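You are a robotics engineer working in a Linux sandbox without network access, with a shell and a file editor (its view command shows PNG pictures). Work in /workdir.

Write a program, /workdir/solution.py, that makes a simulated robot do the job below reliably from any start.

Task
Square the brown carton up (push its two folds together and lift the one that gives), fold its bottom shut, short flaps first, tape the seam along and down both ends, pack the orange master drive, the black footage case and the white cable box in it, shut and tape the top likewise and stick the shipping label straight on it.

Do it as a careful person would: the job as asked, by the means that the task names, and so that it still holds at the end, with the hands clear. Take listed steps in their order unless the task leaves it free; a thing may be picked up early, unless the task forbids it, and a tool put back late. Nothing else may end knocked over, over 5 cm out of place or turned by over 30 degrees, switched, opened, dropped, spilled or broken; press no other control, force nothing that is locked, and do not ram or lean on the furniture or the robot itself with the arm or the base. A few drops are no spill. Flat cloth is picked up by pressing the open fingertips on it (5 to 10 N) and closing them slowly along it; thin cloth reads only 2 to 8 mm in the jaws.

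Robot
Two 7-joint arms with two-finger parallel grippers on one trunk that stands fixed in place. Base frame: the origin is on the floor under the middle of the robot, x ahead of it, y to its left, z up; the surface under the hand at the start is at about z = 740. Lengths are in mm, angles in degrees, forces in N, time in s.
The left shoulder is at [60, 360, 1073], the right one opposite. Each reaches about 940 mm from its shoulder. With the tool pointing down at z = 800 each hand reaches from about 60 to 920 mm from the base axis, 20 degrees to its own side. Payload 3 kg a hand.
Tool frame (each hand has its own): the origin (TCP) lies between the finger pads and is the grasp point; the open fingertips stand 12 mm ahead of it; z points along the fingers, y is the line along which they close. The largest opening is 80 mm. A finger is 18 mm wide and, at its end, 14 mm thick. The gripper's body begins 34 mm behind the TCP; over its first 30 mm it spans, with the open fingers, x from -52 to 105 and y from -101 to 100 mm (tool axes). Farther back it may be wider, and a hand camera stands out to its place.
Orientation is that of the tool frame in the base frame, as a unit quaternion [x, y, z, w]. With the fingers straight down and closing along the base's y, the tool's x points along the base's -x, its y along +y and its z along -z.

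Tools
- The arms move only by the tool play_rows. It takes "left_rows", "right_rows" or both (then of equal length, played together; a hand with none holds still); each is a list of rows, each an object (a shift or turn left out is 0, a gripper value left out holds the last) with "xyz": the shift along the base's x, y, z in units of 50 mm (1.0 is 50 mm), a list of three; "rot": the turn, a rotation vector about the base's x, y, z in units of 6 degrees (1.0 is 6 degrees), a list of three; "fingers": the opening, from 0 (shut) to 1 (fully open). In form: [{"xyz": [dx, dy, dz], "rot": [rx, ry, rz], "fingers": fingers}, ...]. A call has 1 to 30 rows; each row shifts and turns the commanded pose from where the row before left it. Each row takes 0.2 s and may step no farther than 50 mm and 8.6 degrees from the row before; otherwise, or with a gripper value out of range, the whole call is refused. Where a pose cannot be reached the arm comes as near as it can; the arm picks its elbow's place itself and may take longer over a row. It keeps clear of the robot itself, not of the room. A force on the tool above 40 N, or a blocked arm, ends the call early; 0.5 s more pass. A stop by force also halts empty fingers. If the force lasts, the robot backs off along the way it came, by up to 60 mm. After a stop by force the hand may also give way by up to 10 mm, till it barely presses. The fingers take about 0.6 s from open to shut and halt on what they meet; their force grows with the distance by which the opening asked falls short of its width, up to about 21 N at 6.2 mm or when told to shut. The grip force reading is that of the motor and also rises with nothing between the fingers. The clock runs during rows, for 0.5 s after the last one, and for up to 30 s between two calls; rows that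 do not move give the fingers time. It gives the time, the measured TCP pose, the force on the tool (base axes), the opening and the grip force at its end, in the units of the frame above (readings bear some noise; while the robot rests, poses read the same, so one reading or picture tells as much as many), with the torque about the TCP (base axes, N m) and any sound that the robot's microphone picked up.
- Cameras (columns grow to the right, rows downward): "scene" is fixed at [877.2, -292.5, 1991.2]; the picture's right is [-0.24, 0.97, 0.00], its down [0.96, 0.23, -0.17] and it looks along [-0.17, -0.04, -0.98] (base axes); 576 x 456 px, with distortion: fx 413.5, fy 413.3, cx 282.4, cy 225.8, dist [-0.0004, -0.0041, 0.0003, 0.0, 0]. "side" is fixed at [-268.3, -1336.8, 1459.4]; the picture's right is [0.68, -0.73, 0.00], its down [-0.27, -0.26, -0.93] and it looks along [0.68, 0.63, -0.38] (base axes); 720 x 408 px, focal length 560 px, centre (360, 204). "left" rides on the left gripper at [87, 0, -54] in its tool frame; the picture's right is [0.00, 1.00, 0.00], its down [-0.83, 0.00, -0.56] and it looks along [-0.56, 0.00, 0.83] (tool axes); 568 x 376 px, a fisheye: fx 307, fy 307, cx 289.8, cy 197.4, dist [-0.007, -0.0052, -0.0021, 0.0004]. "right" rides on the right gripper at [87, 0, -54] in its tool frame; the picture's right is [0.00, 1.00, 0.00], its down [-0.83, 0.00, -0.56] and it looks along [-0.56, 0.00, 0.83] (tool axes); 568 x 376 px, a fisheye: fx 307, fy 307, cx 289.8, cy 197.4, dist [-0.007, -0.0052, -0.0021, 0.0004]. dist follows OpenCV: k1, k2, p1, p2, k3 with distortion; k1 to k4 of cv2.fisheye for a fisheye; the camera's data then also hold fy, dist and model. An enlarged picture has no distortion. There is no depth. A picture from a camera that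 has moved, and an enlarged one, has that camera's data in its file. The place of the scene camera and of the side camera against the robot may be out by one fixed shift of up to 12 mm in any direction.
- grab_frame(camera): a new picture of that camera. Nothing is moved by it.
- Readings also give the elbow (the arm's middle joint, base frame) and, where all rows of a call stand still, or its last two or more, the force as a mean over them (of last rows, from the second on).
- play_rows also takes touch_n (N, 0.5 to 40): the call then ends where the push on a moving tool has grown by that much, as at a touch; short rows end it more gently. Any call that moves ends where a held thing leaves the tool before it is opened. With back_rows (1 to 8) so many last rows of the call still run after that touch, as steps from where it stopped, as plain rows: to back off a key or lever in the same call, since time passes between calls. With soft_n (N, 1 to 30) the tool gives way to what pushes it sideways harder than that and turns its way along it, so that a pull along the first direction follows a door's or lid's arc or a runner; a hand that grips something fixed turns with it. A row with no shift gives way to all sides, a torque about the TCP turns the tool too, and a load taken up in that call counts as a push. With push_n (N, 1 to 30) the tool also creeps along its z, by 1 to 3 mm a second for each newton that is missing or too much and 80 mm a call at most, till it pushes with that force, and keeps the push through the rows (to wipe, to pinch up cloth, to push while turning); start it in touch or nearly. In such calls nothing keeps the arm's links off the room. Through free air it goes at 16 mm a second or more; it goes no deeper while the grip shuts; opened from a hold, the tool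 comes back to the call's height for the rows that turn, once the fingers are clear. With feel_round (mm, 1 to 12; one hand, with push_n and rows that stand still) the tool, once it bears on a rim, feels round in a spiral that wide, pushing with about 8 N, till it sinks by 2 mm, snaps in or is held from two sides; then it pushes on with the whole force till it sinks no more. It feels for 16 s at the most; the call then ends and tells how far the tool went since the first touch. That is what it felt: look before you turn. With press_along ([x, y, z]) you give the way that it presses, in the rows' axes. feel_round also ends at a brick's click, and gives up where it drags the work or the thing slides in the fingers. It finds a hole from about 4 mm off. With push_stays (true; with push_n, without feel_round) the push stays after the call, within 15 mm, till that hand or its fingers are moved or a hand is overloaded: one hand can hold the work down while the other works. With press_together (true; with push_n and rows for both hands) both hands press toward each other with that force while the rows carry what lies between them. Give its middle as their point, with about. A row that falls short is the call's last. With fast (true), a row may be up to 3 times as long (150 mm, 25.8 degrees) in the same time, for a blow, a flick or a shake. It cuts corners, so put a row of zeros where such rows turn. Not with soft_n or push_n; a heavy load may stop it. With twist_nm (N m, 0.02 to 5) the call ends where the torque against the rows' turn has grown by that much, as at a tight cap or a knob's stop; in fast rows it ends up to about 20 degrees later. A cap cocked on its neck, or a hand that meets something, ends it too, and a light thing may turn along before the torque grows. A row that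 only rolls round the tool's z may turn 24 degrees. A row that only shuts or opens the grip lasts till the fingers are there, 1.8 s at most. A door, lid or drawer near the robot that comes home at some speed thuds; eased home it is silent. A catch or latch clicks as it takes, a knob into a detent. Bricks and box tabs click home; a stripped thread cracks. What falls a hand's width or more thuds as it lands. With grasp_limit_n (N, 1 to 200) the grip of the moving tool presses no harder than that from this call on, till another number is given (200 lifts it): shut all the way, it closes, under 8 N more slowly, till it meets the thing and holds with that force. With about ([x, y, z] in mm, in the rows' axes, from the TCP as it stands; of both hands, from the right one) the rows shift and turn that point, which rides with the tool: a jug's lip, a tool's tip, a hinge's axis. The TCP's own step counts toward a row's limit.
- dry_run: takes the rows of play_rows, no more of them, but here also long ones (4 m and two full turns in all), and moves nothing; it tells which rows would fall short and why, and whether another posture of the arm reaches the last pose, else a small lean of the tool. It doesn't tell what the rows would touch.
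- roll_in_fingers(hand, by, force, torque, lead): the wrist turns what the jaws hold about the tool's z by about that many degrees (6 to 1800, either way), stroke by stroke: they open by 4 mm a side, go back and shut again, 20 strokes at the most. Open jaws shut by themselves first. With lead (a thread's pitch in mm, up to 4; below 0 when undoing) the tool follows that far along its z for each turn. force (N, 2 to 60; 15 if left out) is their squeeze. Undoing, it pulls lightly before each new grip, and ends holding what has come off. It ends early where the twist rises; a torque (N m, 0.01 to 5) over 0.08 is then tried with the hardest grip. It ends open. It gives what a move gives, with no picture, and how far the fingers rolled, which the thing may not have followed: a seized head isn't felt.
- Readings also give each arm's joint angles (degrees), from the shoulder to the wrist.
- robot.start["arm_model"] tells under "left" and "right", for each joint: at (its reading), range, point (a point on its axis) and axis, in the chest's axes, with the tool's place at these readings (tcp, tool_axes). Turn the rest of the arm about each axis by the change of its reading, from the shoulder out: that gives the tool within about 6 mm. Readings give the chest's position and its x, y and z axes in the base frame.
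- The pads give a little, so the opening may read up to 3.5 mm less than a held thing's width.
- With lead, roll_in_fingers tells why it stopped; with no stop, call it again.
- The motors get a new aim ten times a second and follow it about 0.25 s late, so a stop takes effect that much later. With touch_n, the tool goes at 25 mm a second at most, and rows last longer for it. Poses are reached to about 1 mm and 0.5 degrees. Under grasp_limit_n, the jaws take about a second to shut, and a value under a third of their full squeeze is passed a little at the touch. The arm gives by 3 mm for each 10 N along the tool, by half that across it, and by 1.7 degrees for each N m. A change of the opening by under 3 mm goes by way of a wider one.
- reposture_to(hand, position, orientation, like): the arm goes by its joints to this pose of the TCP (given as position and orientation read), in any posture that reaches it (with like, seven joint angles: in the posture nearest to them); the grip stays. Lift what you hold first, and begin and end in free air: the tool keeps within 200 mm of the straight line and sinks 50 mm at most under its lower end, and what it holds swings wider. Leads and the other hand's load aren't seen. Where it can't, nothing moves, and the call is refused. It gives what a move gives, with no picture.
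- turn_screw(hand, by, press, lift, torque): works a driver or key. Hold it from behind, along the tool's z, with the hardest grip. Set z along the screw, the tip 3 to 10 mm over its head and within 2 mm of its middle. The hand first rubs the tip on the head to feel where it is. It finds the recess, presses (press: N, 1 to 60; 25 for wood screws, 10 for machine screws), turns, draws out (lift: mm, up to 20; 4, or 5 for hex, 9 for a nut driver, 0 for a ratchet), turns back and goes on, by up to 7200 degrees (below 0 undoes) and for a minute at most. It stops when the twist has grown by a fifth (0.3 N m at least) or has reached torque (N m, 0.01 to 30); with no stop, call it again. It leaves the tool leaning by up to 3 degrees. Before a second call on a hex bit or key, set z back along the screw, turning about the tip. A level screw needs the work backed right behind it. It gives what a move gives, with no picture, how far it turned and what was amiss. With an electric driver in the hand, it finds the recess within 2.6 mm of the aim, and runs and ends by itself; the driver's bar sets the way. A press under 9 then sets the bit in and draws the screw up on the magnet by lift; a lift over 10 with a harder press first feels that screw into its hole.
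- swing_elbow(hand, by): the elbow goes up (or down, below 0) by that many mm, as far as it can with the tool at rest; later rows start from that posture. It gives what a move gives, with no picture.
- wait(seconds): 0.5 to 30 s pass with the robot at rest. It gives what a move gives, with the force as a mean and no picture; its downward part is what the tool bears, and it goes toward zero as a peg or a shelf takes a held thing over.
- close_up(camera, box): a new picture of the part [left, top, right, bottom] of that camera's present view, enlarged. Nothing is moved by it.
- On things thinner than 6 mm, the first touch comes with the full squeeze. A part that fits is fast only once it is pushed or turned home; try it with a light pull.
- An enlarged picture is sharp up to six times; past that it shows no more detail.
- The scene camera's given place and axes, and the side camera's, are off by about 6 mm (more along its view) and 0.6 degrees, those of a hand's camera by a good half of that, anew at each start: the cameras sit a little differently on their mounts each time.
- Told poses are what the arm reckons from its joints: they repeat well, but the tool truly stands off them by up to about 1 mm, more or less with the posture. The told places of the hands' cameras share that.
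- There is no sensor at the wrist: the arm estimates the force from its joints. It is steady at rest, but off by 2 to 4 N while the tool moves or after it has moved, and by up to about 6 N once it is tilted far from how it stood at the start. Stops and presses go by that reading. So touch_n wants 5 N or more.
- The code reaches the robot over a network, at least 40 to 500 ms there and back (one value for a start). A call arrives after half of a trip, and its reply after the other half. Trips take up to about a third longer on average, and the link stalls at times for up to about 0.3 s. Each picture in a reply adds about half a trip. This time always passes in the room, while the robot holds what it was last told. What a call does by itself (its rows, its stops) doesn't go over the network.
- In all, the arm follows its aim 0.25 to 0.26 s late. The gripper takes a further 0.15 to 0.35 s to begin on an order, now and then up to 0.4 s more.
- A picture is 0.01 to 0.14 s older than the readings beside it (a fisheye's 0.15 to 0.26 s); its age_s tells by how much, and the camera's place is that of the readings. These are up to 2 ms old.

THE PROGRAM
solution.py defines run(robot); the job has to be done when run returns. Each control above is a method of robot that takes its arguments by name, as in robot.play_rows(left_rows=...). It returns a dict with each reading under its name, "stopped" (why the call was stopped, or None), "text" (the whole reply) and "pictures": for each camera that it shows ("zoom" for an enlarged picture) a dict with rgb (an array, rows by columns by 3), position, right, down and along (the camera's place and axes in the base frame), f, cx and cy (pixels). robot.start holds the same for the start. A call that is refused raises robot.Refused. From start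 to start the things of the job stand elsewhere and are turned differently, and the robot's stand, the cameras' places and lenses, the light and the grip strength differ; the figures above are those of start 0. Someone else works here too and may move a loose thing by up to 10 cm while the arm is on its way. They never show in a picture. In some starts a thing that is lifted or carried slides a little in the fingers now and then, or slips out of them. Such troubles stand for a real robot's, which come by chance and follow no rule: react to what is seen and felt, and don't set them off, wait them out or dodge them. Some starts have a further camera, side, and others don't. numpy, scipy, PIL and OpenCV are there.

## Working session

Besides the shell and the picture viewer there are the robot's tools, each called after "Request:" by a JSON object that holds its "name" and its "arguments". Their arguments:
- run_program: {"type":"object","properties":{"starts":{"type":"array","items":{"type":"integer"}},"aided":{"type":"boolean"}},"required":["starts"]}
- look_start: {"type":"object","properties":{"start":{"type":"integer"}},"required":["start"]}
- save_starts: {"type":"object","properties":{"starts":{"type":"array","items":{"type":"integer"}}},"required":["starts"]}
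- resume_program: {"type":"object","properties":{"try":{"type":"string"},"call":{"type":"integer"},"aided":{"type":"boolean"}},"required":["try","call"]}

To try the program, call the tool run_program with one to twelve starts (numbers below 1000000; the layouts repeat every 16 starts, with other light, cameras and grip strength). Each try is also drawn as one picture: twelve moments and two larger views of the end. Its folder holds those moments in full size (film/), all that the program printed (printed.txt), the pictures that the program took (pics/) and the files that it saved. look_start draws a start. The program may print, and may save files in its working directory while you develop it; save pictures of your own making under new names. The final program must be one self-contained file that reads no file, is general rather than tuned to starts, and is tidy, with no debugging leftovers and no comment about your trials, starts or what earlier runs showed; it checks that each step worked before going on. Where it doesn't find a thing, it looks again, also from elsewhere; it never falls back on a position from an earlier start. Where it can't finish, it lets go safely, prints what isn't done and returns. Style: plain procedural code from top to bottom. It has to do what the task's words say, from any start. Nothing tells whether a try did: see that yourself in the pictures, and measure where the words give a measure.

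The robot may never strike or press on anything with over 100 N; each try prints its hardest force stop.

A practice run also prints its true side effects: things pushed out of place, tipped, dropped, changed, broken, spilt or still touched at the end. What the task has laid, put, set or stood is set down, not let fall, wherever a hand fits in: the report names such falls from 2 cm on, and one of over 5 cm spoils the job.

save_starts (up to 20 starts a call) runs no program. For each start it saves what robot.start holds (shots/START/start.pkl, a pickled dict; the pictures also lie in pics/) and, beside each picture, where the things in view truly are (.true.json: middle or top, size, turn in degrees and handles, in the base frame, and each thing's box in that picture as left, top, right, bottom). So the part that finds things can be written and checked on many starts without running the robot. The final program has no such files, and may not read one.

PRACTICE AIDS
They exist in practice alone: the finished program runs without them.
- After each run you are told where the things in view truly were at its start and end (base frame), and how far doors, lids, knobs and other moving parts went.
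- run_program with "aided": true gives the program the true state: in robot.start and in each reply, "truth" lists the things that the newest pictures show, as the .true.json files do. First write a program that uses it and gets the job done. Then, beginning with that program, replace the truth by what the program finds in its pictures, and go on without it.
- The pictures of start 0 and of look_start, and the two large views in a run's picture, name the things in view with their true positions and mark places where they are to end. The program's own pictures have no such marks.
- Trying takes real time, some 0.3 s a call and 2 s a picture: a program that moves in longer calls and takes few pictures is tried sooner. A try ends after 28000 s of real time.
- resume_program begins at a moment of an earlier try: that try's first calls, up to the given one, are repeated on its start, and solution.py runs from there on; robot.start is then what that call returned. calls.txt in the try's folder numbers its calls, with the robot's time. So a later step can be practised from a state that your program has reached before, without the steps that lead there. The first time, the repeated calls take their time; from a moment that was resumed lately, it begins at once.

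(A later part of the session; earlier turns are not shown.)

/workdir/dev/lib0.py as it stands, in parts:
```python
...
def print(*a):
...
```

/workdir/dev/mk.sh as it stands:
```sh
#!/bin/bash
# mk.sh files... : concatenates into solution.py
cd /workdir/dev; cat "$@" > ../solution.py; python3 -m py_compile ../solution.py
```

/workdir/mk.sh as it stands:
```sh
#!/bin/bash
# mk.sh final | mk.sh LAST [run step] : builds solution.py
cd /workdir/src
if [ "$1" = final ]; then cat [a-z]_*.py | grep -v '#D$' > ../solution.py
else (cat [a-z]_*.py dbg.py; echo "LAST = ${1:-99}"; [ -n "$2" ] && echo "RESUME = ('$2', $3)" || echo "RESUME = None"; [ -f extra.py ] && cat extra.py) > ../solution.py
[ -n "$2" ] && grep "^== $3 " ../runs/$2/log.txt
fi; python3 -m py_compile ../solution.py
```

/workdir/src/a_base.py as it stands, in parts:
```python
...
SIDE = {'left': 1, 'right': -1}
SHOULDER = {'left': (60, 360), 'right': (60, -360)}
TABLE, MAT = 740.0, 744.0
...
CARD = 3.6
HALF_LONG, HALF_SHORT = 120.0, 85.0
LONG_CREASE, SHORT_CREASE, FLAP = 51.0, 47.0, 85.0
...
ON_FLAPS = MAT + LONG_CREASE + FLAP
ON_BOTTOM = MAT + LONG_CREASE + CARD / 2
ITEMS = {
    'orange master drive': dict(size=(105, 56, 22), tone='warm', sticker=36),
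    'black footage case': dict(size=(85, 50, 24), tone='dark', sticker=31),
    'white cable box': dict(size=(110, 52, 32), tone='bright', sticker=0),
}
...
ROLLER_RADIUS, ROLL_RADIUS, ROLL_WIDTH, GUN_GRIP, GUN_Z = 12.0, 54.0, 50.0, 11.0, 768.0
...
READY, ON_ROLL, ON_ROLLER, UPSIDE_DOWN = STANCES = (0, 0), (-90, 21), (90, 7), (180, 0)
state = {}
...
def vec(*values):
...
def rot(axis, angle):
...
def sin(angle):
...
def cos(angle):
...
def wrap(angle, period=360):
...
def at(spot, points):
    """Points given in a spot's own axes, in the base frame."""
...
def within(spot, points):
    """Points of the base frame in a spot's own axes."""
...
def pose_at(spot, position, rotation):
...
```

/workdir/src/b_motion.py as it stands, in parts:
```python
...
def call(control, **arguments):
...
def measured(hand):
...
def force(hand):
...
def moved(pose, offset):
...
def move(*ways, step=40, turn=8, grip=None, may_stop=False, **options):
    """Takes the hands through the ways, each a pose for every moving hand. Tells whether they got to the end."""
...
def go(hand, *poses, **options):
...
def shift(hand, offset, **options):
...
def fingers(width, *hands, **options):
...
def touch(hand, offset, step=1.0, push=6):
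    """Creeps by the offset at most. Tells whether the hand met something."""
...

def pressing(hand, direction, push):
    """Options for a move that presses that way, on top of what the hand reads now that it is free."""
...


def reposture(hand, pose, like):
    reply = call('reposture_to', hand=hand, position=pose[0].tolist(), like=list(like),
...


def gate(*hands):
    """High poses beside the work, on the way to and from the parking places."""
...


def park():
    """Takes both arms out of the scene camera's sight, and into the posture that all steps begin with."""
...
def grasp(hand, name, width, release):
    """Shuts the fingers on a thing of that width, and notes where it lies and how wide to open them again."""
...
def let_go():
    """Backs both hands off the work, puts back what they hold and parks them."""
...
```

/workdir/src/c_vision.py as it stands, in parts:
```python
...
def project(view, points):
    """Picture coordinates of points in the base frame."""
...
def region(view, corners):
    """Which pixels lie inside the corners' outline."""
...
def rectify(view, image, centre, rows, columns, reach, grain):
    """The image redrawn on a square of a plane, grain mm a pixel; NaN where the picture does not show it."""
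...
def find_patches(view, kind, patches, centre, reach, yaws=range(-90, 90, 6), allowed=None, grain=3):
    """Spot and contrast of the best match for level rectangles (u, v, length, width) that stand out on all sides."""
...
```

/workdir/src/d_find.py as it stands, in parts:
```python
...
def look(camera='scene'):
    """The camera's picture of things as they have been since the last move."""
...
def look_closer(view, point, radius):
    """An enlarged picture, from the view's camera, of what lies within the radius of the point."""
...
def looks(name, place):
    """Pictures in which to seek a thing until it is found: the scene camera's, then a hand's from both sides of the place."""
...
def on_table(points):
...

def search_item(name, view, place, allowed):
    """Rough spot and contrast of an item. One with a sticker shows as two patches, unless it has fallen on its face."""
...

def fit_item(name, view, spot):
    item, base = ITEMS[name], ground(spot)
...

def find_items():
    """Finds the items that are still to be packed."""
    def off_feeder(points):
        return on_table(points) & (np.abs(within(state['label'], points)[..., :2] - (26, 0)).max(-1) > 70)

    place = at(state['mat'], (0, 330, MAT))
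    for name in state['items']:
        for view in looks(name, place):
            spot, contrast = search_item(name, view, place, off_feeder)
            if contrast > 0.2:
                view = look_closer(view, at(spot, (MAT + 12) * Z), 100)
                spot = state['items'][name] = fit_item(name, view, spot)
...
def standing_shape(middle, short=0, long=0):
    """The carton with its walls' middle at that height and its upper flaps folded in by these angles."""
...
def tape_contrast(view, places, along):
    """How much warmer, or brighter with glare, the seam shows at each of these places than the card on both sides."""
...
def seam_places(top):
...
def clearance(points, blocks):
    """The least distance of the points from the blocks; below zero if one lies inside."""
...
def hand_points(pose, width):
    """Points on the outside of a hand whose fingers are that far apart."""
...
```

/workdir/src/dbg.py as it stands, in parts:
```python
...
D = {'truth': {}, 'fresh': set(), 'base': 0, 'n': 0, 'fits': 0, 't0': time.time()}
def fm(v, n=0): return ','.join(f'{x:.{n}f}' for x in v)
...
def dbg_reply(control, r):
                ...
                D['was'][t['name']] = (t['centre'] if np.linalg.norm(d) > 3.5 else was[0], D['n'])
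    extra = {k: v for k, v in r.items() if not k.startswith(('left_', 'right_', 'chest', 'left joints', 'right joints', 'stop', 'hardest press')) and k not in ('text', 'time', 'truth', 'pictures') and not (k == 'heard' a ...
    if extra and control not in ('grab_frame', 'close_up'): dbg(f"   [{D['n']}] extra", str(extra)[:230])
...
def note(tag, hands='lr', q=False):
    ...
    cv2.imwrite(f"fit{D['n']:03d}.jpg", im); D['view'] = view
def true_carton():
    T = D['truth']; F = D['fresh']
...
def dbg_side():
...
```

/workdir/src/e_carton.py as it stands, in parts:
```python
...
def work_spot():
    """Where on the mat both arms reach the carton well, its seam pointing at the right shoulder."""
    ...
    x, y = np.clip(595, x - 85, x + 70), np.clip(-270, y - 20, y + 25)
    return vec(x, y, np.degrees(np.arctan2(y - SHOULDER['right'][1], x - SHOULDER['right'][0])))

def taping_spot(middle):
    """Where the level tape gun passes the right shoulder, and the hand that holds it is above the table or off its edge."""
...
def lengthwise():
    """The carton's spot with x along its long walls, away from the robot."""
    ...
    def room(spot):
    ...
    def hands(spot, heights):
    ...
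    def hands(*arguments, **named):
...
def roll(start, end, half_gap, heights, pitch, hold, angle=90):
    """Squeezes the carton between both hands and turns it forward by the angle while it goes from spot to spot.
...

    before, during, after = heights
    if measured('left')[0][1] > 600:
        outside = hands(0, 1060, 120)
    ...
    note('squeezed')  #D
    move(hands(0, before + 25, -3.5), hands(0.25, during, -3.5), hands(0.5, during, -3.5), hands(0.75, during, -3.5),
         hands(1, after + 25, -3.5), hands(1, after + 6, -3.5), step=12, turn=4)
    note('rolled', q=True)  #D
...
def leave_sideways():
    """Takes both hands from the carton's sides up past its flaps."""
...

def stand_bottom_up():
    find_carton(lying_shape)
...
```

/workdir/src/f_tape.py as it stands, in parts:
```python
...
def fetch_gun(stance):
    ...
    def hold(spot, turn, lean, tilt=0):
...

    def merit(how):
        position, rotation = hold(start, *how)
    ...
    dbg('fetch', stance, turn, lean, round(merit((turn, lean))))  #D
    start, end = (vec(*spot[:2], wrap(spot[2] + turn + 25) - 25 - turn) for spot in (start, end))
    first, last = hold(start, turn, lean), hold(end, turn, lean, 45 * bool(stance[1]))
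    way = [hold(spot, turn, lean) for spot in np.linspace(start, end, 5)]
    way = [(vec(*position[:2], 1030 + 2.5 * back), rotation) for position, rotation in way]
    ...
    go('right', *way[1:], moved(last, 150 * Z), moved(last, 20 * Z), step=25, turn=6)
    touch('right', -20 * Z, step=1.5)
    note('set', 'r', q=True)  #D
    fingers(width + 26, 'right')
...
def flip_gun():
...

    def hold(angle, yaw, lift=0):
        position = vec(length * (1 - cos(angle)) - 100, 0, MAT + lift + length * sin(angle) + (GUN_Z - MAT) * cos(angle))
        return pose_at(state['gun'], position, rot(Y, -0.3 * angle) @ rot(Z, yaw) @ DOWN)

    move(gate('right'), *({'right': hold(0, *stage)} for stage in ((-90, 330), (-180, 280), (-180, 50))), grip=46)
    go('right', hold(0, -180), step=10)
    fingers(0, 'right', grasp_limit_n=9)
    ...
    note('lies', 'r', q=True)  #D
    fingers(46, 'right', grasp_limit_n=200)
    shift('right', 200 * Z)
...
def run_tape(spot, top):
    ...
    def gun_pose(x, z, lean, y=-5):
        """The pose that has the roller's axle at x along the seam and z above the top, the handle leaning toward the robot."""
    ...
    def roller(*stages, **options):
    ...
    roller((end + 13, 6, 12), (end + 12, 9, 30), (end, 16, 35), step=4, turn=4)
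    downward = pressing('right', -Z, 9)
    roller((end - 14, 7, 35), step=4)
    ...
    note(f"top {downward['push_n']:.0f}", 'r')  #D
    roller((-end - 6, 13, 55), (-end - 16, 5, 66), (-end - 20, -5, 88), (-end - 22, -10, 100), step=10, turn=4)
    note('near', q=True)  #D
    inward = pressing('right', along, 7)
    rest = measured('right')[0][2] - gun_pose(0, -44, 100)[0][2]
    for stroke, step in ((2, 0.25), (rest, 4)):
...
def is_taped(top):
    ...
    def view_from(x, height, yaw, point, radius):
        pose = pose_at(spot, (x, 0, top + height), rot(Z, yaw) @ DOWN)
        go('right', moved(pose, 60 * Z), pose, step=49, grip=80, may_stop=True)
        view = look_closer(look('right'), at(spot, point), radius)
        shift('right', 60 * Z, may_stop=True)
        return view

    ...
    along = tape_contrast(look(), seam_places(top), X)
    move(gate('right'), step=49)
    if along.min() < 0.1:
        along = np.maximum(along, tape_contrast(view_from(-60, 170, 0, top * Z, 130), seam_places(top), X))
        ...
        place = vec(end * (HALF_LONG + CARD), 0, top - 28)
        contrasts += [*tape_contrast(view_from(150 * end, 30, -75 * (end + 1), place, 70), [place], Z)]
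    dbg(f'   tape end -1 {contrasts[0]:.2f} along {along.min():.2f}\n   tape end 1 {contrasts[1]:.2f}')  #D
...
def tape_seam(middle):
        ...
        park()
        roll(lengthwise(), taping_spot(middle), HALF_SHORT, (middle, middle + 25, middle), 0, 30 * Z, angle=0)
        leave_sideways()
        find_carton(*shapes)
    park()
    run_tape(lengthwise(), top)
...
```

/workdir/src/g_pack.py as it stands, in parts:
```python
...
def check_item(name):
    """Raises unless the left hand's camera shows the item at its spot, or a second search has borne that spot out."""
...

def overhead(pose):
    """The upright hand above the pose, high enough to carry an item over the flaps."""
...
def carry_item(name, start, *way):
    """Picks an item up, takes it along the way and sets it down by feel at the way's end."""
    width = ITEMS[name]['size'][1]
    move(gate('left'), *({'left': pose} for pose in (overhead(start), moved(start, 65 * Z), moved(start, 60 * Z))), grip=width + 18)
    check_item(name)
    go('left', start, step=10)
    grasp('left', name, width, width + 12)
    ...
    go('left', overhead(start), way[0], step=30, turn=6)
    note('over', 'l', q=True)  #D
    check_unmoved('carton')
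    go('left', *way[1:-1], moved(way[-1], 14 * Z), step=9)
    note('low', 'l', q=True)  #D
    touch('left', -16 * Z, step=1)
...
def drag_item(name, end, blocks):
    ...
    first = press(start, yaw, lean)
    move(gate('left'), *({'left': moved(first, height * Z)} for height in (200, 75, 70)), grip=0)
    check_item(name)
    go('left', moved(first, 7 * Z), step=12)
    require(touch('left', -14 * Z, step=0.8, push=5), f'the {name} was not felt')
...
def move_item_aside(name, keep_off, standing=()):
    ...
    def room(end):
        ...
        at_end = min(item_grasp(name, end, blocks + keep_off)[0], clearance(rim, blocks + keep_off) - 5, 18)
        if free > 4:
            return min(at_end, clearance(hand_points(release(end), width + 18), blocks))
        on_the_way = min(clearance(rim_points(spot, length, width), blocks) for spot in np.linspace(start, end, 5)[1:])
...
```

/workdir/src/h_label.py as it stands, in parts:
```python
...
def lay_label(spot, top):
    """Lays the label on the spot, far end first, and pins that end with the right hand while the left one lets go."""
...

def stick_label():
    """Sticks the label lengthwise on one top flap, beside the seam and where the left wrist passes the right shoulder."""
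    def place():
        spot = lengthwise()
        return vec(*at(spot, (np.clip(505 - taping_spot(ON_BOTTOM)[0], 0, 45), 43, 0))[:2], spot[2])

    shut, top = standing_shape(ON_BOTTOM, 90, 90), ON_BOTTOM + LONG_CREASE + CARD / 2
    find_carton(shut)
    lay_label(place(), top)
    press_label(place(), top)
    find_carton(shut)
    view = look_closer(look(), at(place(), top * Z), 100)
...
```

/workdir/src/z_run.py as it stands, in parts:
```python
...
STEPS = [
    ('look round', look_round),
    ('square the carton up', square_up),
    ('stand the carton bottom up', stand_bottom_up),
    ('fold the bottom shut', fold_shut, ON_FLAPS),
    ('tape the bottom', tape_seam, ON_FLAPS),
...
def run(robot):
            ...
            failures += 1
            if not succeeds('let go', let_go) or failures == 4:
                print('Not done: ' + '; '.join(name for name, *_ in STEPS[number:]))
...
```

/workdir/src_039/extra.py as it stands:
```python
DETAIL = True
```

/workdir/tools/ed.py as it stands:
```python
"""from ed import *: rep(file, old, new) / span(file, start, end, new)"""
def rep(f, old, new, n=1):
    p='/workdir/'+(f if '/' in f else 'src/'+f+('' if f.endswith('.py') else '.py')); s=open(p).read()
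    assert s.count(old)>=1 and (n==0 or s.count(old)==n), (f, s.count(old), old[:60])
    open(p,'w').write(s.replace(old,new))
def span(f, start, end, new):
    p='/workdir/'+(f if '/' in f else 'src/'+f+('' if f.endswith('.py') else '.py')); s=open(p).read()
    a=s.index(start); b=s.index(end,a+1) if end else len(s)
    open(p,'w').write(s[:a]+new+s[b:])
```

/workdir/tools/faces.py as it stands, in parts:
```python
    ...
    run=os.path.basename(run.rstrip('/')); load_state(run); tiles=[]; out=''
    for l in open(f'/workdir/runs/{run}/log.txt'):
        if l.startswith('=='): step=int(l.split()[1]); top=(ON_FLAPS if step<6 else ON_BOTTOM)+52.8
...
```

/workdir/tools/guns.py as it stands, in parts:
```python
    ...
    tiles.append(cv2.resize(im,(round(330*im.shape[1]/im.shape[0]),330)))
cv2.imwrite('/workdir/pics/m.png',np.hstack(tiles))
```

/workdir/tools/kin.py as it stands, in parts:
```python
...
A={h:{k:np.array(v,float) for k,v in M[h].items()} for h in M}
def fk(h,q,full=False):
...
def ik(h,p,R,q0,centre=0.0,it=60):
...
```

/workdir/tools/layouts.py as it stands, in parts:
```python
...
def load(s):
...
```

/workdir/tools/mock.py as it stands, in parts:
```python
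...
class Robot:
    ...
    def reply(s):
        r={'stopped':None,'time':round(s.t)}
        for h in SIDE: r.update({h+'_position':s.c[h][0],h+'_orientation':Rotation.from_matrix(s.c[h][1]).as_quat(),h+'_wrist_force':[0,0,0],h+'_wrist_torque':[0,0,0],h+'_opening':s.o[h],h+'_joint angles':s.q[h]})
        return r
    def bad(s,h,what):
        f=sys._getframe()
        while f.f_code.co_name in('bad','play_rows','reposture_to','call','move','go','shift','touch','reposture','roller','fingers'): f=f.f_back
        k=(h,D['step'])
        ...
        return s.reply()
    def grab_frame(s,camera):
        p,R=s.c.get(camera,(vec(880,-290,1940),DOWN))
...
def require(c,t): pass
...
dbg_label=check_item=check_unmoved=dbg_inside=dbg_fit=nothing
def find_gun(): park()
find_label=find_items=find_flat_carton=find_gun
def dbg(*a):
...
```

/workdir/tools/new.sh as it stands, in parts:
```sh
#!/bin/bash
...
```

```bash
cd /workdir && PYTHONPATH=tools:$PYTHONPATH python3 - <<'E'
from ed import *
# taping
span('f_tape', "    downward = pressing('right', -Z, 9)", "    roller((-end - 6, 13, 55)", '''    downward = pressing('right', -Z, 12)
    note(f"free {downward['push_n']:.0f}", 'r')  #D
    roller((end - 14, 7, 35), (end - 35, 7, 30), (end - 65, 10, 12), step=4, turn=3)
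    roller((15, 10, 12), step=4, **downward)
    note('mid', 'r')  #D

    go('left', moved(on_both, 40 * Z), moved(on_both, rot(Z, spot[2]) @ (-20, 90, 50)), moved(on_one, 25 * Z), step=25)
    go('left', moved(on_one, -8 * Z), step=3)
    note('side', q=True)  #D
    roller((6 - end, 10, 12), step=4, **downward)
    reach[0] += measured('right')[0][2] - gun_pose(0, ROLLER_RADIUS, 12)[0][2]
    state['aim']['right'] = gun_pose(6 - end, ROLLER_RADIUS - 3, 12)
    note(f"top reach {reach[0]:.1f}", 'r', q=True)  #D
    roller((3 - end, 9, 30), (-end, 9, 45), step=10, turn=4)
''')
# postures
rep('b_motion', '''def gate(*hands):''', '''def swing_to(hand, pose):
    """Takes the downward hand to the pose by its joints, so that the elbow ends up high."""
    s, bearing = SIDE[hand], np.degrees(np.arctan2(*(pose[0][:2] - SHOULDER[hand])[::-1]))
    yaw = np.degrees(np.arctan2(-pose[1][0, 1], pose[1][1, 1]))
    reposture(hand, pose, (-s * bearing, 15, 0, 100, 0, 60, s * wrap(yaw - bearing)))


def gate(*hands):''')
rep('g_pack', '''    move(gate('left'), *({'left': pose} for pose in (overhead(start), moved(start, 65 * Z), moved(start, 60 * Z))), grip=width + 18)
    check_item(name)
''', '''    hover(name, start, width + 18)
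''')
rep('g_pack', '''    note('over', 'l', q=True)  #D
''', '''    note('over', 'l', q=True)  #D
    call('swing_elbow', hand='left', by=150)
    note('swung', 'l', q=True)  #D
''')
rep('g_pack', '''    move(gate('left'), *({'left': moved(first, height * Z)} for height in (200, 75, 70)), grip=0)
    check_item(name)
''', '''    hover(name, first, 0)
''')
rep('g_pack', '''def overhead(pose):''', '''def hover(name, pose, width):
    """Takes the left hand to just above the pose, and checks that the item is still there."""
    move(gate('left'), step=49, grip=width)
    swing_to('left', moved(pose, 260 * Z))
    go('left', moved(pose, 65 * Z), moved(pose, 60 * Z))
    check_item(name)


def overhead(pose):''')
rep('g_pack', '''    if free > 4:
        carry_item(name, pose, overhead''', '''    require(room(end) > -30, f'there is no room for the {name}')
    if free > 4:
        carry_item(name, pose, overhead''')
span('f_tape', "    way = [hold(spot, turn, lean) for spot in np.linspace", "    touch('right', -20 * Z, step=1.5)\n    note('set'", '''    lifted, carried = ((vec(*position[:2], 1030 + 2.5 * back), rotation) for position, rotation in (first, hold(end, turn, lean)))
    move(gate('right'), step=49, grip=width + 26)
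    swing_to('right', lifted)
    go('right', moved(first, 50 * Z))
    go('right', first, step=10)
    grasp('right', 'tape gun', width, width + 26)
    go('right', lifted, step=25)
    swing_to('right', carried)
    go('right', moved(last, 150 * Z), moved(last, 20 * Z), step=25, turn=6)
''')
rep('f_tape', "    start, end = (vec(*spot[:2], wrap(spot[2] + turn + 25) - 25 - turn) for spot in (start, end))\n", "")
# item search
span('d_find', "def search_item", "def fit_item", '''def search_item(name, view, place, reach):
    """Rough spot and contrast of an item. One with a sticker shows as two patches, unless it has fallen on its face."""
    def allowed(points):
        free = on_table(points) & (np.abs(within(state['label'], points)[..., :2] - (26, 0)).max(-1) > 70)
        if 'carton' in state['seen']:
            hidden = region(view, state['seen']['carton'][1])
            free &= ~map_coordinates(hidden, project(view, points).T[::-1], order=0).T
        return free

    item = ITEMS[name]
    (length, width, height), sticker = item['size'], item['sticker']
    whole, ends = [(0, 0, length, width)], [(s * (length + sticker) / 4, 0, (length - sticker) / 2, width) for s in (-1, 1)]
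    patterns = [whole] if not sticker else [ends, whole] if name in state['lifted'] else [ends]
    return max((find_patches(view, item['tone'], patches, place + (height - 4) * Z, reach, allowed=allowed) for patches in patterns),
               key=lambda found: found[1])


''')
span('d_find', "def find_items", "            if contrast > 0.2:\n                view = look_closer(view, at(spot, (MAT + 12)", '''def find_items():
    """Finds the items that are still to be packed: where they last lay, or else anywhere on the left."""
    place = at(state['mat'], (0, 330, MAT))
    for name, last in state['items'].items():
        for view in looks(name, place):
            spot, contrast = (None, 0) if last is None else search_item(name, view, at(last, MAT * Z), 25)
            if contrast < 0.3:
                spot, contrast = search_item(name, view, place, 480)
''')
rep('z_run', "failures == 4", "failures == 6")
# two-hand slide
rep('e_carton', "    before, during, after = heights\n", "    (before, during, after), lift = heights, 25 if angle else 0\n")
rep('e_carton', '''    move(hands(0, before + 25, -3.5), hands(0.25, during, -3.5), hands(0.5, during, -3.5), hands(0.75, during, -3.5),
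         hands(1, after + 25, -3.5), hands(1, after + 6, -3.5), step=12, turn=4)''', '''    move(hands(0, before + lift, -3.5), hands(0.25, during, -3.5), hands(0.5, during, -3.5), hands(0.75, during, -3.5),
         hands(1, after + lift, -3.5), hands(1, after + lift / 4, -3.5), step=12, turn=4)''')
rep('e_carton', '''def stand_bottom_up():''', '''def shove_carton(middle, target):
    """Slides the shut carton to the target spot between both hands."""
    park()
    roll(lengthwise(), target, HALF_SHORT, (middle, middle + 2, middle), 0, 25 * Z, angle=0)
    leave_sideways()


def stand_bottom_up():''')
rep('f_tape', '''        park()
        roll(lengthwise(), taping_spot(middle), HALF_SHORT, (middle, middle + 25, middle), 0, 30 * Z, angle=0)
        leave_sideways()
''', '''        shove_carton(middle, taping_spot(middle))
''')
span('h_label', "def stick_label", "    lay_label(place(), top)", '''def stick_label():
    """Sticks the label lengthwise on one top flap, with the carton where the left wrist passes the right shoulder."""
    def place():
        return vec(*at(lengthwise(), 43 * Y)[:2], lengthwise()[2])

    shut, top = standing_shape(ON_BOTTOM, 90, 90), ON_BOTTOM + LONG_CREASE + CARD / 2
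    find_carton(shut)
    if state['carton'][0] < 535:
        shove_carton(ON_BOTTOM, vec(min(state['mat'][0] + 55, 590), min(work_spot()[1], -280), 0))
        find_carton(shut)
''')
rep('dbg', "    extra = {k: v", """    for h in SIDE:
        q = r.get(h + '_joint angles'); flip = q is not None and abs(q[2]) > 85
        if flip and not D.get('flip' + h): dbg(f"   [{D['n']}] FLIP {h} q{fm(q)} at {fm(r[h + '_position'])}")
        if q is not None: D['flip' + h] = flip
    extra = {k: v""")
rep('tools/mock.py', "    def grab_frame(s,camera):", "    def swing_elbow(s,**k): return s.reply()\n    def grab_frame(s,camera):")
rep('tools/mock.py', "def find_gun(): park()", "def find_gun(): park(); return READY")
E
./mk.sh 99 && timeout 500 python3 tools/mock.py "[13,9,4]" "[4,6,7,8,9,10,11]" 2>&1 | head -50
```

```text
13 work [ 565.  -270.    10.1] pack [ 530. -205.   32.] 735
9 work [ 595.  -295.     6.9] pack [ 500. -225.   32.] 732
   4 roll:905 left no posture at 837,-191,1085 q 4,73,56,41,1,98,86
   spot orange master drive [ 420. -108.  215.] [434.8 -24.3 215. ] 15 15
   spot black footage case [624. 120. 207.] [646.5 159.  207. ] -16 30
   drag black footage case [624. 120. 207.] [646.5 159.  207. ] -60 0
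   close {'9 fold_short_flaps:1003 l feeder': 6, '9 fold_short_flaps:1004 l feeder': 6, '9 fold_short_flaps:1006 l feeder': 6}
4 work [ 610.  -240.    12.3] pack [ 620. -115.   32.] 734
   4 roll:905 left no posture at 879,-266,1085 q 15,69,37,38,1,122,64
   4 roll:913 right unreachable at 556,-272,905 q -63,-99,109,150,164,44,117
   spot orange master drive [583.  24. 186.] [755.5 322.8 186. ] 15 15
sim time 688
```

```bash
cd /workdir && ./mk.sh 99 047_start33 10
```

```text
== 10 tape the top [call 387] t=854.9 real=1044
```

Request:
{"name": "resume_program", "arguments": {"try": "047_start33", "call": 387, "aided": true}}

```text
start 33: the program ran to its end; ended at 1119 s after 121 calls; force stops 0; side effects: none; picture: runs/048_start33/film.png
truly, at the start (base frame, mm): brown carton middle [495.0, -250.0, 746.0], turned -14.0 degrees; orange master drive middle [476.0, -9.0, 755.0], turned -83.0 degrees; brown carton inside top [485.0, -293.0, 832.0], turned -14.0 degrees; black footage case middle [528.0, 154.0, 756.0], turned -98.0 degrees; white cable box middle [438.0, 287.0, 756.0], turned 83.0 degrees; shipping label middle [585.0, 40.0, 819.0], turned -90.0 degrees; brown carton left wall middle [461.0, -242.0, 753.0], turned to 2.0 degrees (shut 90.0, open 0.0); brown carton left bottom flap middle [440.0, -329.0, 753.0], turned to 0.0 degrees (shut 90.0, open 0.0); brown carton front bottom flap middle [473.0, -341.0, 746.0], turned to 0.0 degrees (shut 90.0, open 0.0); green packing mat middle [495.0, -270.0, 742.0], turned -90.0 degrees; brown carton left top flap middle [483.0, -154.0, 753.0], turned to 0.0 degrees (shut 90.0, open 0.0); brown carton front top flap middle [518.0, -159.0, 746.0], turned to 0.0 degrees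 (shut 90.0, open 0.0); label feeder middle [611.0, 40.0, 781.0], turned -90.0 degrees; brown carton back wall middle [660.0, -291.0, 756.0], turned to 178.0 degrees (shut 90.0, open 0.0); brown carton back bottom flap middle [638.0, -382.0, 756.0], turned to 0.0 degrees (shut 90.0, open 0.0); brown carton back top flap middle [683.0, -200.0, 756.0], turned to 0.0 degrees (shut 90.0, open 0.0)
truly, at the end (base frame, mm): brown carton middle [557.0, -367.0, 796.0], turned 180.0 degrees; orange master drive middle [554.0, -294.0, 758.0], turned -180.0 degrees; brown carton inside top [557.0, -280.0, 752.0], turned 180.0 degrees; black footage case middle [553.0, -292.0, 781.0], turned -180.0 degrees; white cable box middle [554.0, -293.0, 809.0], turned 1.0 degrees; shipping label middle [556.0, -237.0, 849.0], turned -90.0 degrees
truly, parts that move: brown carton left wall turns from 90 (shut) to 0 (open) degrees: 2 at the start, 2 to 133.8 on the way, 87.8 at the end; brown carton left bottom flap turns from 90 (shut) to 0 (open) degrees: 0 at the start, 0 to 164.1 on the way, 89.7 at the end; brown carton front bottom flap turns from 90 (shut) to 0 (open) degrees: 0 at the start, -0.3 to 90.3 on the way, 90 at the end; brown carton left top flap turns from 90 (shut) to 0 (open) degrees: 0 at the start, 0 to 161.5 on the way, 90.3 at the end; brown carton front top flap turns from 90 (shut) to 0 (open) degrees: 0 at the start, -0.4 to 90.3 on the way, 90.1 at the end; brown carton back wall turns from 90 (shut) to 0 (open) degrees: 178 at the start, 46.2 to 178 on the way, 92.2 at the end; brown carton back bottom flap turns from 90 (shut) to 0 (open) degrees: 0 at the start, -0.7 to 90.3 on the way, 90 at the end; brown carton back top flap turns from 90 (shut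) to 0 (open) degrees: 0 at the start, -0.1 to 90.3 on the way, 90.1 at the end
```

```bash
cd /workdir && tools/new.sh 170
```

```text
runs/048_start33
== 10 tape the top [call 387] t=854.9 real=776
[388] carton 460.4,-335.5,21.8,-2.5 c0.25,0.26 yaw -158.0 or:-1,-13,758/0 bl:-2,-12,781/1 wh:-2,-12,809/1 
   [388] LOW handle 0.56
[394] held |l 392,-361,864 d1,-1,8 F-2,-2,13 o75 q61,53,11,74,-49,44,86 
[400] grasp |r 481,-640,768 F0,1,2 o22 
[404] pressed 7 |l 392,-361,863 d0,-2,7 F-4,-0,10 o75 q61,53,11,74,-49,45,86 |r 617,-279,980 d3,0,1 e1.8 F7,4,-4 o23 q-28,42,19,96,56,106,45 rip2
[407] free 8 |r 516,-319,1022 F1,1,-4 o22 rip3
[409] mid |r 477,-335,1034 d1,0,4 F3,2,4 o22 rip7
[411] side |l 431,-266,864 d-1,-0,7 F-2,2,12 o76 q28,45,32,101,-46,18,20 |r 476,-335,1034 d0,-0,4 F3,2,3 o22 q-38,18,17,122,51,113,22 rip7
[413] top reach 168.7 |r 354,-382,1034 d2,2,3 F4,3,5 o22 q-44,6,11,138,40,118,11 rip12
[415] near |l 432,-267,863 d-1,-1,7 F-3,-1,12 o76 q28,46,32,101,-46,18,19 |r 168,-456,846 d1,2,1 F2,2,-3 o22 q-62,29,4,146,10,95,-97 rip12
[416] down 5 35 rip |r 174,-455,845 d7,3,2 F-3,-1,-3 o22 rip13
[417] down 5 35 rip, rip |r 174,-454,810 d7,3,2 F-5,-2,-3 o22 rip15
heard rrrrrrrrrrrrrrr
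[419] cut 45 wall -14.0 |r 249,-424,949 e1.2 F-2,-0,-4 o22 
   [420] extra {'heard': 'snap'}
[420] cut 38 wall -14.0 |r 267,-418,960 e1.5 F-5,-2,-1 o22 
rips 0 snaps 1
[434] carton 460.9,-333.9,22.0,-3.0 c0.25,0.26 yaw -158.0 or:-1,-13,758/1 bl:-2,-11,781/1 wh:-2,-12,809/1 
   [444] FLIP right q-96,-83,91,122,85,86,90 at 599,-279,880
   tape end -1 0.44 along 0.66
   tape end 1 0.59
== 11 stick the label on [call 447] t=990.6 real=992
[451] carton 458.7,-334.4,22.4,-3.7 c0.26 yaw -158.0 or:1,-13,758/1 bl:-0,-11,781/1 wh:0,-13,809/1 
[456] beside |l 416,-230,822 F-4,0,0 q66,39,-8,109,164,34,15 |r 501,-440,822 F1,1,1 q-7,40,-21,110,46,96,13 
[457] squeezed |l 420,-239,822 d-1,3,0 F-7,6,0 |r 497,-431,822 d0,-4,0 F5,-6,-1 
[458] rolled |l 552,-177,822 d1,3,0 F-4,4,2 q50,47,-11,98,113,52,40 |r 550,-384,822 d-1,-4,1 F-1,-6,2 q-5,35,-18,120,67,84,22 
[466] carton 553.6,-280.6,-0.3,-2.7 c0.27 yaw 180.0 or:-1,-13,758/0 bl:-2,-12,781/0 wh:-2,-12,809/1 
[471] under |l 539,40,826 F-7,-1,0 o24 q32,26,2,126,-114,27,52 
[473] grasp |l 543,41,844 F-2,-1,-2 
   label {'centre': [592.0, 40.0, 833.0], 'yaw': -90.0, 'tilt': 0, 'foot_top_z': [819.0, 846.0]} in carton [ 37.  320.8 833. ] 0.3
[476] peeled |l 428,40,933 F-3,-3,-0 q40,0,10,149,-108,45,56 
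in hand [53.5 -0.7 -0.4 13.7] 0.4757504194109768
   label {'centre': [467.0, 40.0, 898.0], 'yaw': -90.0, 'tilt': 43, 'foot_top_z': [861.0, 935.0]} in carton [-88.  320.2 898. ] 0.3
[486] laid |l 514,-237,876 F-4,-0,0 q42,45,19,89,-72,47,16 
   label {'centre': [561.0, -238.0, 864.0], 'yaw': -90.0, 'tilt': 2, 'foot_top_z': [849.0, 880.0]} in carton [  7.2  42.6 864. ] 0.3
[489] tacked |l 513,-236,876 F-3,-1,-3 |r 599,-261,865 d0,0,3 F-2,1,9 
   label {'centre': [561.0, -238.0, 864.0], 'yaw': -90.0, 'tilt': 0, 'foot_top_z': [849.0, 879.0]} in carton [  7.2  42.6 864. ] 0.3
[492] released |l 493,-237,897 F-3,-2,-1 o9 |r 599,-261,865 d1,0,3 F-0,1,9 
   label {'centre': [555.0, -238.0, 849.0], 'yaw': -90.0, 'tilt': 0, 'foot_top_z': [849.0, 850.0]} in carton [  1.2  42.6 849. ] 0.3
[506] carton 555.3,-279.9,-0.3,-2.6 c0.26 yaw 180.0 or:-1,-14,758/0 bl:-2,-12,781/0 wh:-1,-13,809/1 
label match 0.96 1
   label {'centre': [556.0, -237.0, 849.0], 'yaw': -90.0, 'tilt': 0, 'foot_top_z': [849.0, 849.0]} in carton [  0.5  42.9 849. ] 0.3
23:15:26
```

```bash
cd /workdir && PYTHONPATH=tools:$PYTHONPATH python3 - <<'E'
from ed import *
rep('f_tape', '''    downward = pressing('right', -Z, 12)
    note(f"free {downward['push_n']:.0f}", 'r')  #D
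''', '''    note('free', 'r')  #D
    downward = dict(push_n=10, press_along=[0, 0, -1])
''')
rep('f_tape', "    inward = pressing('right', along, 7)\n", "    inward = dict(push_n=float(np.clip(7 - force('right') @ along, 4, 15)), press_along=along.tolist())\n")
span('b_motion', 'def pressing', 'def reposture', '')
rep('f_tape', '''        go('right', moved(pose, 60 * Z), pose, step=49, grip=80, may_stop=True)
        view = look_closer(look('right'), at(spot, point), radius)
        shift('right', 60 * Z, may_stop=True)
''', '''        swing_to('right', moved(pose, (150 - height) * Z))
        go('right', pose)
        view = look_closer(look('right'), at(spot, point), radius)
        shift('right', (150 - height) * Z, may_stop=True)
''')
rep('f_tape', '''    move(gate('right'), step=49)
    if along''', '''    move(gate('right'), step=49, grip=80)
    if along''')
E
cat > src/extra.py <<'E'
def after_drop(middle):
    if 'once' not in D:
        D['once'] = 1; state['gun place'] = state['gun']; state['lifted'].add('tape gun'); state['begun'].add('tape'); let_go()
    tape_seam(middle)
STEPS[4] = ('test', after_drop, ON_FLAPS)
E
./mk.sh 4 047_start31 4; python3 - <<'E'
import sys; sys.path.insert(0,'/workdir/tools')
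import kin, numpy as np
from scipy.spatial.transform import Rotation as R
DOWN=np.diag([-1.,1,-1])
for x,y,yaw in((610,-260,10),(590,-270,14.8)):
  for z in (1040,1060,1083):
    p=np.array([x+150*np.cos(np.radians(yaw)),y+150*np.sin(np.radians(yaw)),z]); q,ok=kin.ik('right',p,R.from_euler('z',yaw-150,degrees=True).as_matrix()@DOWN,[10,15,0,100,0,60,150],it=100); print(p.round(),q.round(),ok)
E
```

```text
== 4 tape the bottom [call 112] t=245.0 real=284
[ 758. -234. 1040.] [  56.   82. -104.   74.   86.  106.  119.] False
[ 758. -234. 1060.] [  50.   95. -123.   73.  105.  120.  119.] False
[ 758. -234. 1083.] [  53.   85. -114.   69.   93.  114.  119.] False
[ 735. -232. 1040.] [ 61.  55. -78.  83.  54.  84. 119.] True
[ 735. -232. 1060.] [ 61.  56. -80.  81.  55.  87. 119.] True
[ 735. -232. 1083.] [ 61.  57. -83.  79.  56.  91. 119.] True
```

```bash
cd /workdir && python3 - <<'E'
import sys; sys.path.insert(0,'/workdir/tools')
import kin, numpy as np, pickle
s=pickle.load(open('shots/0/start.pkl','rb'))
for h in('left','right'):
    m=s['arm_model'][h]; print(h,[j['range'] for j in (m['joints'] if 'joints' in m else [])] or list(m))
E
sed -n 1,40p tools/kin.py
```

```text
left ['at', 'range', 'point', 'axis', 'slides', 'tcp', 'tool_axes']
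right ['at', 'range', 'point', 'axis', 'slides', 'tcp', 'tool_axes']
import numpy as np, pickle
from scipy.spatial.transform import Rotation as Rot
from scipy.optimize import least_squares
np.set_printoptions(precision=0, suppress=True, linewidth=200)
M=pickle.load(open('/workdir/shots/0/start.pkl','rb'))['arm_model']
X,Y,Z=np.eye(3); DOWN=np.diag([-1.,1,-1])
def V(*a): return np.array(a,float)
def unit(v): v=np.asarray(v,float); return v/np.linalg.norm(v)
def rot(a,deg):
    a=unit(a); t=np.radians(deg); K=np.array([[0,-a[2],a[1]],[a[2],0,-a[0]],[-a[1],a[0],0]])
    return np.eye(3)+np.sin(t)*K+(1-np.cos(t))*K@K
def frame(z,x):
    z=unit(z); x=np.asarray(x,float); x=unit(x-z*(x@z)); return np.column_stack([x,np.cross(z,x),z])
A={h:{k:np.array(v,float) for k,v in M[h].items()} for h in M}
def fk(h,q,full=False):
    m=A[h]; R=np.eye(3); t=V(0,0,1073); P=[];W=[]
    for i in range(7):
        P.append(R@m['point'][i]+t); W.append(R@m['axis'][i])
        Ri=rot(m['axis'][i],q[i]-m['at'][i]); t=t+R@(m['point'][i]-Ri@m['point'][i]); R=R@Ri
    p=R@m['tcp']+t; Rt=R@m['tool_axes'].T
    return (p,Rt,np.array(P),np.array(W)) if full else (p,Rt)
def margin(h,q):
    r=A[h]['range']; return float(np.min(np.minimum(q-r[:,0],r[:,1]-q)))
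def ik(h,p,R,q0,centre=0.0,it=60):
    q=np.array(q0,float); r=A[h]['range']; mid=r.mean(1); half=(r[:,1]-r[:,0])/2
    for k in range(it):
        pp,RR,P,W=fk(h,q,True)
        e=np.r_[(p-pp)/300,Rot.from_matrix(R@RR.T).as_rotvec()]
        if np.linalg.norm(e)<1e-4 and (k>it*0.6 or not centre): break
        J=np.vstack([np.cross(W,pp-P).T/300,W.T])
        for _ in range(2):
            d=np.linalg.lstsq(J,e,rcond=None)[0]; J[:,((q>=r[:,1])&(d>0))|((q<=r[:,0])&(d<0))]=0
        Ji=J.T@np.linalg.inv(J@J.T+1e-4*np.eye(6)); d=Ji@e
        if centre and k<it*0.6: d+=(np.eye(7)-Ji@J)@(-centre*((q-mid)/half)**5-np.eye(7)[2]*np.radians(q[2])*0.15)
        d*=min(1,0.3/max(np.abs(d).max(),1e-9))
        q=np.clip(q+np.degrees(d),r[:,0],r[:,1])
    return q,np.linalg.norm(e)<3e-3
def solutions(h,p,R,n=30,seed=0):
    rs=np.random.RandomState(seed); r=A[h]['range']; out=[]
    for i in range(n):
```

```bash
cd /workdir && python3 - <<'E'
import sys; sys.path.insert(0,'/workdir/tools')
import kin, numpy as np, pickle
from kin import *
for h in('left','right'):
    print(h,kin.A[h]['range'].tolist())
    for q7 in (-100,0,100):
        p,R=fk(h,np.array([30,15,0,100,0,65,q7.__float__()])); print('  q1 30 q7',q7,p,'yaw',np.degrees(np.arctan2(-R[0,1],R[1,1])).round())
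E
```

```text
left [[-164.0, 164.0], [-99.0, 99.0], [-164.0, 164.0], [6.0, 174.0], [-164.0, 164.0], [-33.0, 179.0], [-209.0, 119.0]]
  q1 30 q7 -100 [ 608.   44. 1062.] yaw -130.0
  q1 30 q7 0 [ 608.   44. 1062.] yaw -30.0
  q1 30 q7 100 [ 608.   44. 1062.] yaw 70.0
right [[-164.0, 164.0], [-99.0, 99.0], [-164.0, 164.0], [6.0, 174.0], [-164.0, 164.0], [-33.0, 179.0], [-209.0, 119.0]]
  q1 30 q7 -100 [ 608.  -44. 1062.] yaw 130.0
  q1 30 q7 0 [ 608.  -44. 1062.] yaw 30.0
  q1 30 q7 100 [ 608.  -44. 1062.] yaw -70.0
```

```bash
cd /workdir && PYTHONPATH=tools:$PYTHONPATH python3 - <<'E'
from ed import *
span('b_motion', 'def swing_to', 'def gate', '''def bearing(hand, position):
    return np.degrees(np.arctan2(position[1] - SHOULDER[hand][1], position[0] - SHOULDER[hand][0]))


def wrist_turn(hand, pose):
    """How far the last joint is from the middle of its range, with the downward hand at the pose and the elbow up."""
    yaw = np.degrees(np.arctan2(-pose[1][0, 1], pose[1][1, 1]))
    return wrap(SIDE[hand] * (yaw - bearing(hand, pose[0])) + 45)


def swing_to(hand, pose):
    """Takes the downward hand to the pose by its joints, so that the elbow ends up high."""
    reposture(hand, pose, (-SIDE[hand] * bearing(hand, pose[0]), 15, 0, 100, 0, 60, wrist_turn(hand, pose) - 45))


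''')
rep('e_carton', "np.degrees(np.arctan2(y - SHOULDER['right'][1], x - SHOULDER['right'][0]))", "bearing('right', (x, y))")
rep('f_tape', "-75 * (end + 1)", "75 * (end + 1)")
span('f_tape', "    def merit(how):", "    move(gate('right'), step=49, grip=width + 26)", '''    def overturn(pose):
        return wrist_turn('right', pose) - np.clip(wrist_turn('right', pose), -145, 145)

    def merit(how):
        pose = hold(start, *how)
        stretch = np.linalg.norm((pose[0] - 210 * pose[1][:, 2])[:2] - SHOULDER['right'])
        return (min(clearance(hand_points(pose, width + 26), blocks), 12) - max(stretch - 740, 0) / 3
                - abs(overturn(pose)) - abs(overturn(hold(end, *how))) / 8 - abs(how[1]) / 10)

    turn, lean = max(((turn, lean) for turn in (0, 180) for lean in leans), key=merit)
    dbg('fetch', stance, turn, lean, round(merit((turn, lean))))  #D
    yaw = end[2] + overturn(hold(end, turn, lean))
    end = vec(*at((*at(end, centre)[:2], yaw), -centre)[:2], yaw)
    first, last = hold(start, turn, lean), hold(end, turn, lean, 45 * bool(stance[1]))
    lifted, carried = ((vec(*position[:2], 1030 + 2.5 * back), rotation) for position, rotation in (first, hold(end, turn, lean)))
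''')
span('f_tape', "    move(gate('right'), *({'right': hold(0, *stage)}", "    fingers(46, 'right', grasp_limit_n=200)", '''    move(gate('right'), {'right': hold(0, 0, 280)}, {'right': hold(0, 0, 50)}, grip=46)
    go('right', hold(0, 0), step=10)
    fingers(0, 'right', grasp_limit_n=9)
    note('end', 'r', q=True)  #D
    go('right', *(hold(angle, 0) for angle in range(15, 91, 15)), hold(90, 0, 30), step=15)
    note('hangs', 'r', q=True); dbg_side()  #D
    go('right', hold(90, 80, 30), hold(90, 160, 30), hold(90, 160, 20), step=10)
    touch('right', -22 * Z, step=1.5, push=5)
    note('stands', 'r', q=True); dbg_side()  #D
    go('right', *(hold(angle, 160) for angle in range(100, 181, 10)), step=12)
    note('lies', 'r', q=True)  #D
''')
span('f_tape', "    def hold(angle, yaw, lift=0):", "    move(gate('right'), {'right': hold(0, 0, 280)}", '''    def hold(angle, yaw, lift=0):
        """The hand on the handle's end, with the gun raised about its roller by the angle and turned about it by the yaw."""
        position = (-length * cos(angle), 0, MAT + lift + length * sin(angle) + (GUN_Z - MAT) * abs(cos(angle)))
        return pose_at((*at(state['gun'], (length - 100) * X)[:2], state['gun'][2] + yaw), position, DOWN)

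''')
E
./mk.sh 4 047_start31 4
```

```text
== 4 tape the bottom [call 112] t=245.0 real=284
```

Request:
{"name": "resume_program", "arguments": {"try": "047_start31", "call": 148, "aided": true}}

```text
start 31: the program ran to its end; ended at 445 s after 53 calls; force stops 0; side effects: none; picture: runs/049_start31/film.png
truly, at the start (base frame, mm): brown carton middle [580.0, -135.0, 746.0], turned -90.0 degrees; orange master drive middle [473.0, 257.0, 755.0], turned 100.0 degrees; brown carton inside top [535.0, -135.0, 832.0], turned -90.0 degrees; black footage case middle [466.0, 38.0, 756.0], turned -88.0 degrees; white cable box middle [635.0, 266.0, 760.0], turned -126.0 degrees; shipping label middle [685.0, 90.0, 819.0], turned -90.0 degrees; brown carton back wall middle [580.0, -305.0, 756.0], turned to 178.0 degrees (shut 90.0, open 0.0); green packing mat middle [595.0, -220.0, 742.0], turned -90.0 degrees; brown carton back bottom flap middle [486.0, -305.0, 756.0], turned to 0.0 degrees (shut 90.0, open 0.0); brown carton right wall middle [580.0, -340.0, 749.0], turned to 2.0 degrees (shut 90.0, open 0.0); brown carton back top flap middle [674.0, -305.0, 756.0], turned to 0.0 degrees (shut 90.0, open 0.0); brown carton right bottom flap middle [490.0, -340.0, 749.0], turned to -0.0 degrees (shut 90.0, open 0.0); brown carton left wall middle [580.0, -100.0, 753.0], turned to 2.0 degrees (shut 90.0, open 0.0); brown carton front bottom flap middle [486.0, -135.0, 746.0], turned to 0.0 degrees (shut 90.0, open 0.0); brown carton left bottom flap middle [490.0, -100.0, 753.0], turned to 0.0 degrees (shut 90.0, open 0.0); brown carton front top flap middle [674.0, -135.0, 746.0], turned to 0.0 degrees (shut 90.0, open 0.0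)
truly, at the end (base frame, mm): brown carton middle [613.0, -353.0, 880.0], turned 16.0 degrees; orange master drive middle [473.0, 257.0, 755.0], turned 100.0 degrees; brown carton inside top [589.0, -270.0, 925.0], turned 16.0 degrees; black footage case middle [466.0, 38.0, 756.0], turned -88.0 degrees; white cable box middle [635.0, 267.0, 760.0], turned -126.0 degrees; shipping label middle [685.0, 90.0, 819.0], turned -90.0 degrees; brown carton right bottom flap middle [667.0, -245.0, 925.0], turned to 93.5 degrees (shut 90.0, open 0.0); brown carton right wall middle [709.0, -234.0, 880.0], turned to 87.8 degrees (shut 90.0, open 0.0); brown carton back bottom flap middle [582.0, -226.0, 931.0], turned to 90.2 degrees (shut 90.0, open 0.0); brown carton front bottom flap middle [601.0, -312.0, 931.0], turned to 90.2 degrees (shut 90.0, open 0.0); brown carton back wall middle [570.0, -185.0, 880.0], turned to 92.2 degrees (shut 90.0, open 0.0); brown carton left bottom flap middle [517.0, -293.0, 926.0], turned to 92.3 degrees (shut 90.0, open 0.0); brown carton right top flap middle [709.0, -235.0, 791.0], turned to 0.0 degrees (shut 90.0, open 0.0); brown carton left wall middle [475.0, -303.0, 880.0], turned to 87.8 degrees (shut 90.0, open 0.0); brown carton back top flap middle [571.0, -186.0, 787.0], turned to 1.6 degrees (shut 90.0, open 0.0); brown carton front top flap middle [613.0, -352.0, 787.0], turned to 1.1 degrees (shut 90.0, open 0.0)
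truly, parts that move: brown carton back wall turns from 90 (shut) to 0 (open) degrees: 178 at the start, 47.5 to 178 on the way, 92.2 at the end; brown carton back bottom flap turns from 90 (shut) to 0 (open) degrees: 0 at the start, 0 to 90.4 on the way, 90.2 at the end; brown carton right wall turns from 90 (shut) to 0 (open) degrees: 2 at the start, 2 to 132.5 on the way, 87.8 at the end; brown carton back top flap turns from 90 (shut) to 0 (open) degrees: 0 at the start, -0.1 to 2.5 on the way, 1.6 at the end; brown carton right bottom flap turns from 90 (shut) to 0 (open) degrees: -0 at the start, -0 to 165.5 on the way, 93.5 at the end; brown carton left wall turns from 90 (shut) to 0 (open) degrees: 2 at the start, 2 to 132.5 on the way, 87.8 at the end; brown carton front bottom flap turns from 90 (shut) to 0 (open) degrees: 0 at the start, -0.1 to 90.4 on the way, 90.2 at the end; brown carton left bottom flap turns from 90 (shut) to 0 (open) degrees: 0 at the start, 0 to 162.9 on the way, 92.3 at the end
```

```bash
cd /workdir && tools/new.sh 170
```

```text
runs/049_start31
== 4 test [call 112] t=245.0 real=375
   [113] extra {'heard': 'thud'}
   [117] extra {'left hand out of reach, approached as far as the arm can': 'row 3 (row 3: the arm is stretched; short by 18.0 mm and 2.0 degrees)', 'right hand out of re
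[121] carton 592.5,-271.2,16.2,1.8 c0.30,0.27 yaw 16.0 
   [121] LOW handle 0.46
[122] gun -90:793,-450,199 c0.58 90:875,-417,37 c0.41 180:873,-416,33 c0.40 
fetch (-90, 21) 180 0 8
[127] grasp |r 721,-475,836 d1,0,6 F-2,1,9 o54 
[131] set |r 605,-568,824 F1,1,-3 o54 q-83,64,60,103,-15,61,-198 
   [135] FLIP right q-82,99,121,90,-58,127,-209 at 544,-578,1081
   [135] extra {'right hand out of reach, approached as far as the arm can': 'row 8 (row 8: joint 2, 7 at its end (1 is at the shoulder); short by 3.0 mm and 4.0 degrees)
[138] gun 0:520,-555,-20 c0.55 -90:516,-538,-10 c0.28 90:519,-554,-17 c0.27 
fetch (0, 0) 0 0 12
[143] grasp |r 518,-556,768 F-0,1,1 o22 
[147] set |r 571,-594,768 F-1,-1,-4 o22 q-24,33,-0,123,1,24,-36 
[154] gun 0:571,-600,11 c0.58 -90:561,-583,23 c0.34 90:571,-599,15 c0.33 
   tape end -1 0.53 along 0.33
   tape end 1 0.24
== 5 turn the carton over [call 165] t=444.6 real=472
23:24:51
```

```bash
cd /workdir && cat > tools/seams.py <<'E'
"""seams.py run:call:top ... rectified top from the scene zoom at that call"""
import sys,re; sys.path.insert(0,'/workdir/tools'); args=sys.argv[1:]
from pics import *
out=[]
for a in args:
    run,n,mid=a.split(':'); n=int(n); load_state(run); top={'b':ON_FLAPS,'t':ON_BOTTOM}[mid]+LONG_CREASE+CARD/2
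    line=[l for l in open(f'/workdir/runs/{run}/log.txt') if l.startswith(f'[{n}] carton')][0]
    state['carton']=vec(*map(float,line.split()[2].split(',')[:3]))
    for k in (n-1,n):
        v=by_call(run,k); print(a,k,np.round(tape_contrast(v,seam_places(top),X),2).tolist())
    s=lengthwise(); R=rot(Z,s[2]); im=rectify(v,v['rgb'].astype(np.float32),at(s,top*Z),R[:,1],R[:,0],140,0.7)[0][100:300]
    im=np.nan_to_num(im).astype(np.uint8)[...,::-1].copy(); cv2.putText(im,a,(5,15),0,.5,(0,0,0)); out.append(im)
while len(out)%3: out.append(out[0]*0)
cv2.imwrite('/workdir/pics/m.png',np.vstack([np.hstack(out[i:i+3]) for i in range(0,len(out),3)]))
E
for s in 29 42 50 33; do grep -B2 "along" runs/047_start$s/log.txt | grep -oE "^\[[0-9]+\] carton|along.*" | tr '\n' ' '; echo; done
```

```text
[196] carton along -0.01 along the seam and down both ends') require:113 < tape_seam:1237 < succeeds:1540 [219] carton along -0.01 [279] carton along -0.01 along the seam and down both ends') require:113 < tape_seam:1237 < succeeds:1540 [302] carton along -0.01 [362] carton along 0.59 [577] carton along -0.01 along the seam and down both ends') require:113 < tape_seam:1237 < succeeds:1540 [600] carton along -0.02 [660] carton along 0.31 
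[175] carton along 0.64 [405] carton along -0.00 along the seam and down both ends') require:113 < tape_seam:1237 < succeeds:1540 [428] carton along -0.01 [488] carton along -0.01 along the seam and down both ends') require:113 < tape_seam:1237 < succeeds:1540 [511] carton along -0.01 [571] carton along 0.20 
[163] carton along 0.12 [389] carton along 0.67 
[195] carton along 0.16 [433] carton along 0.67 
```

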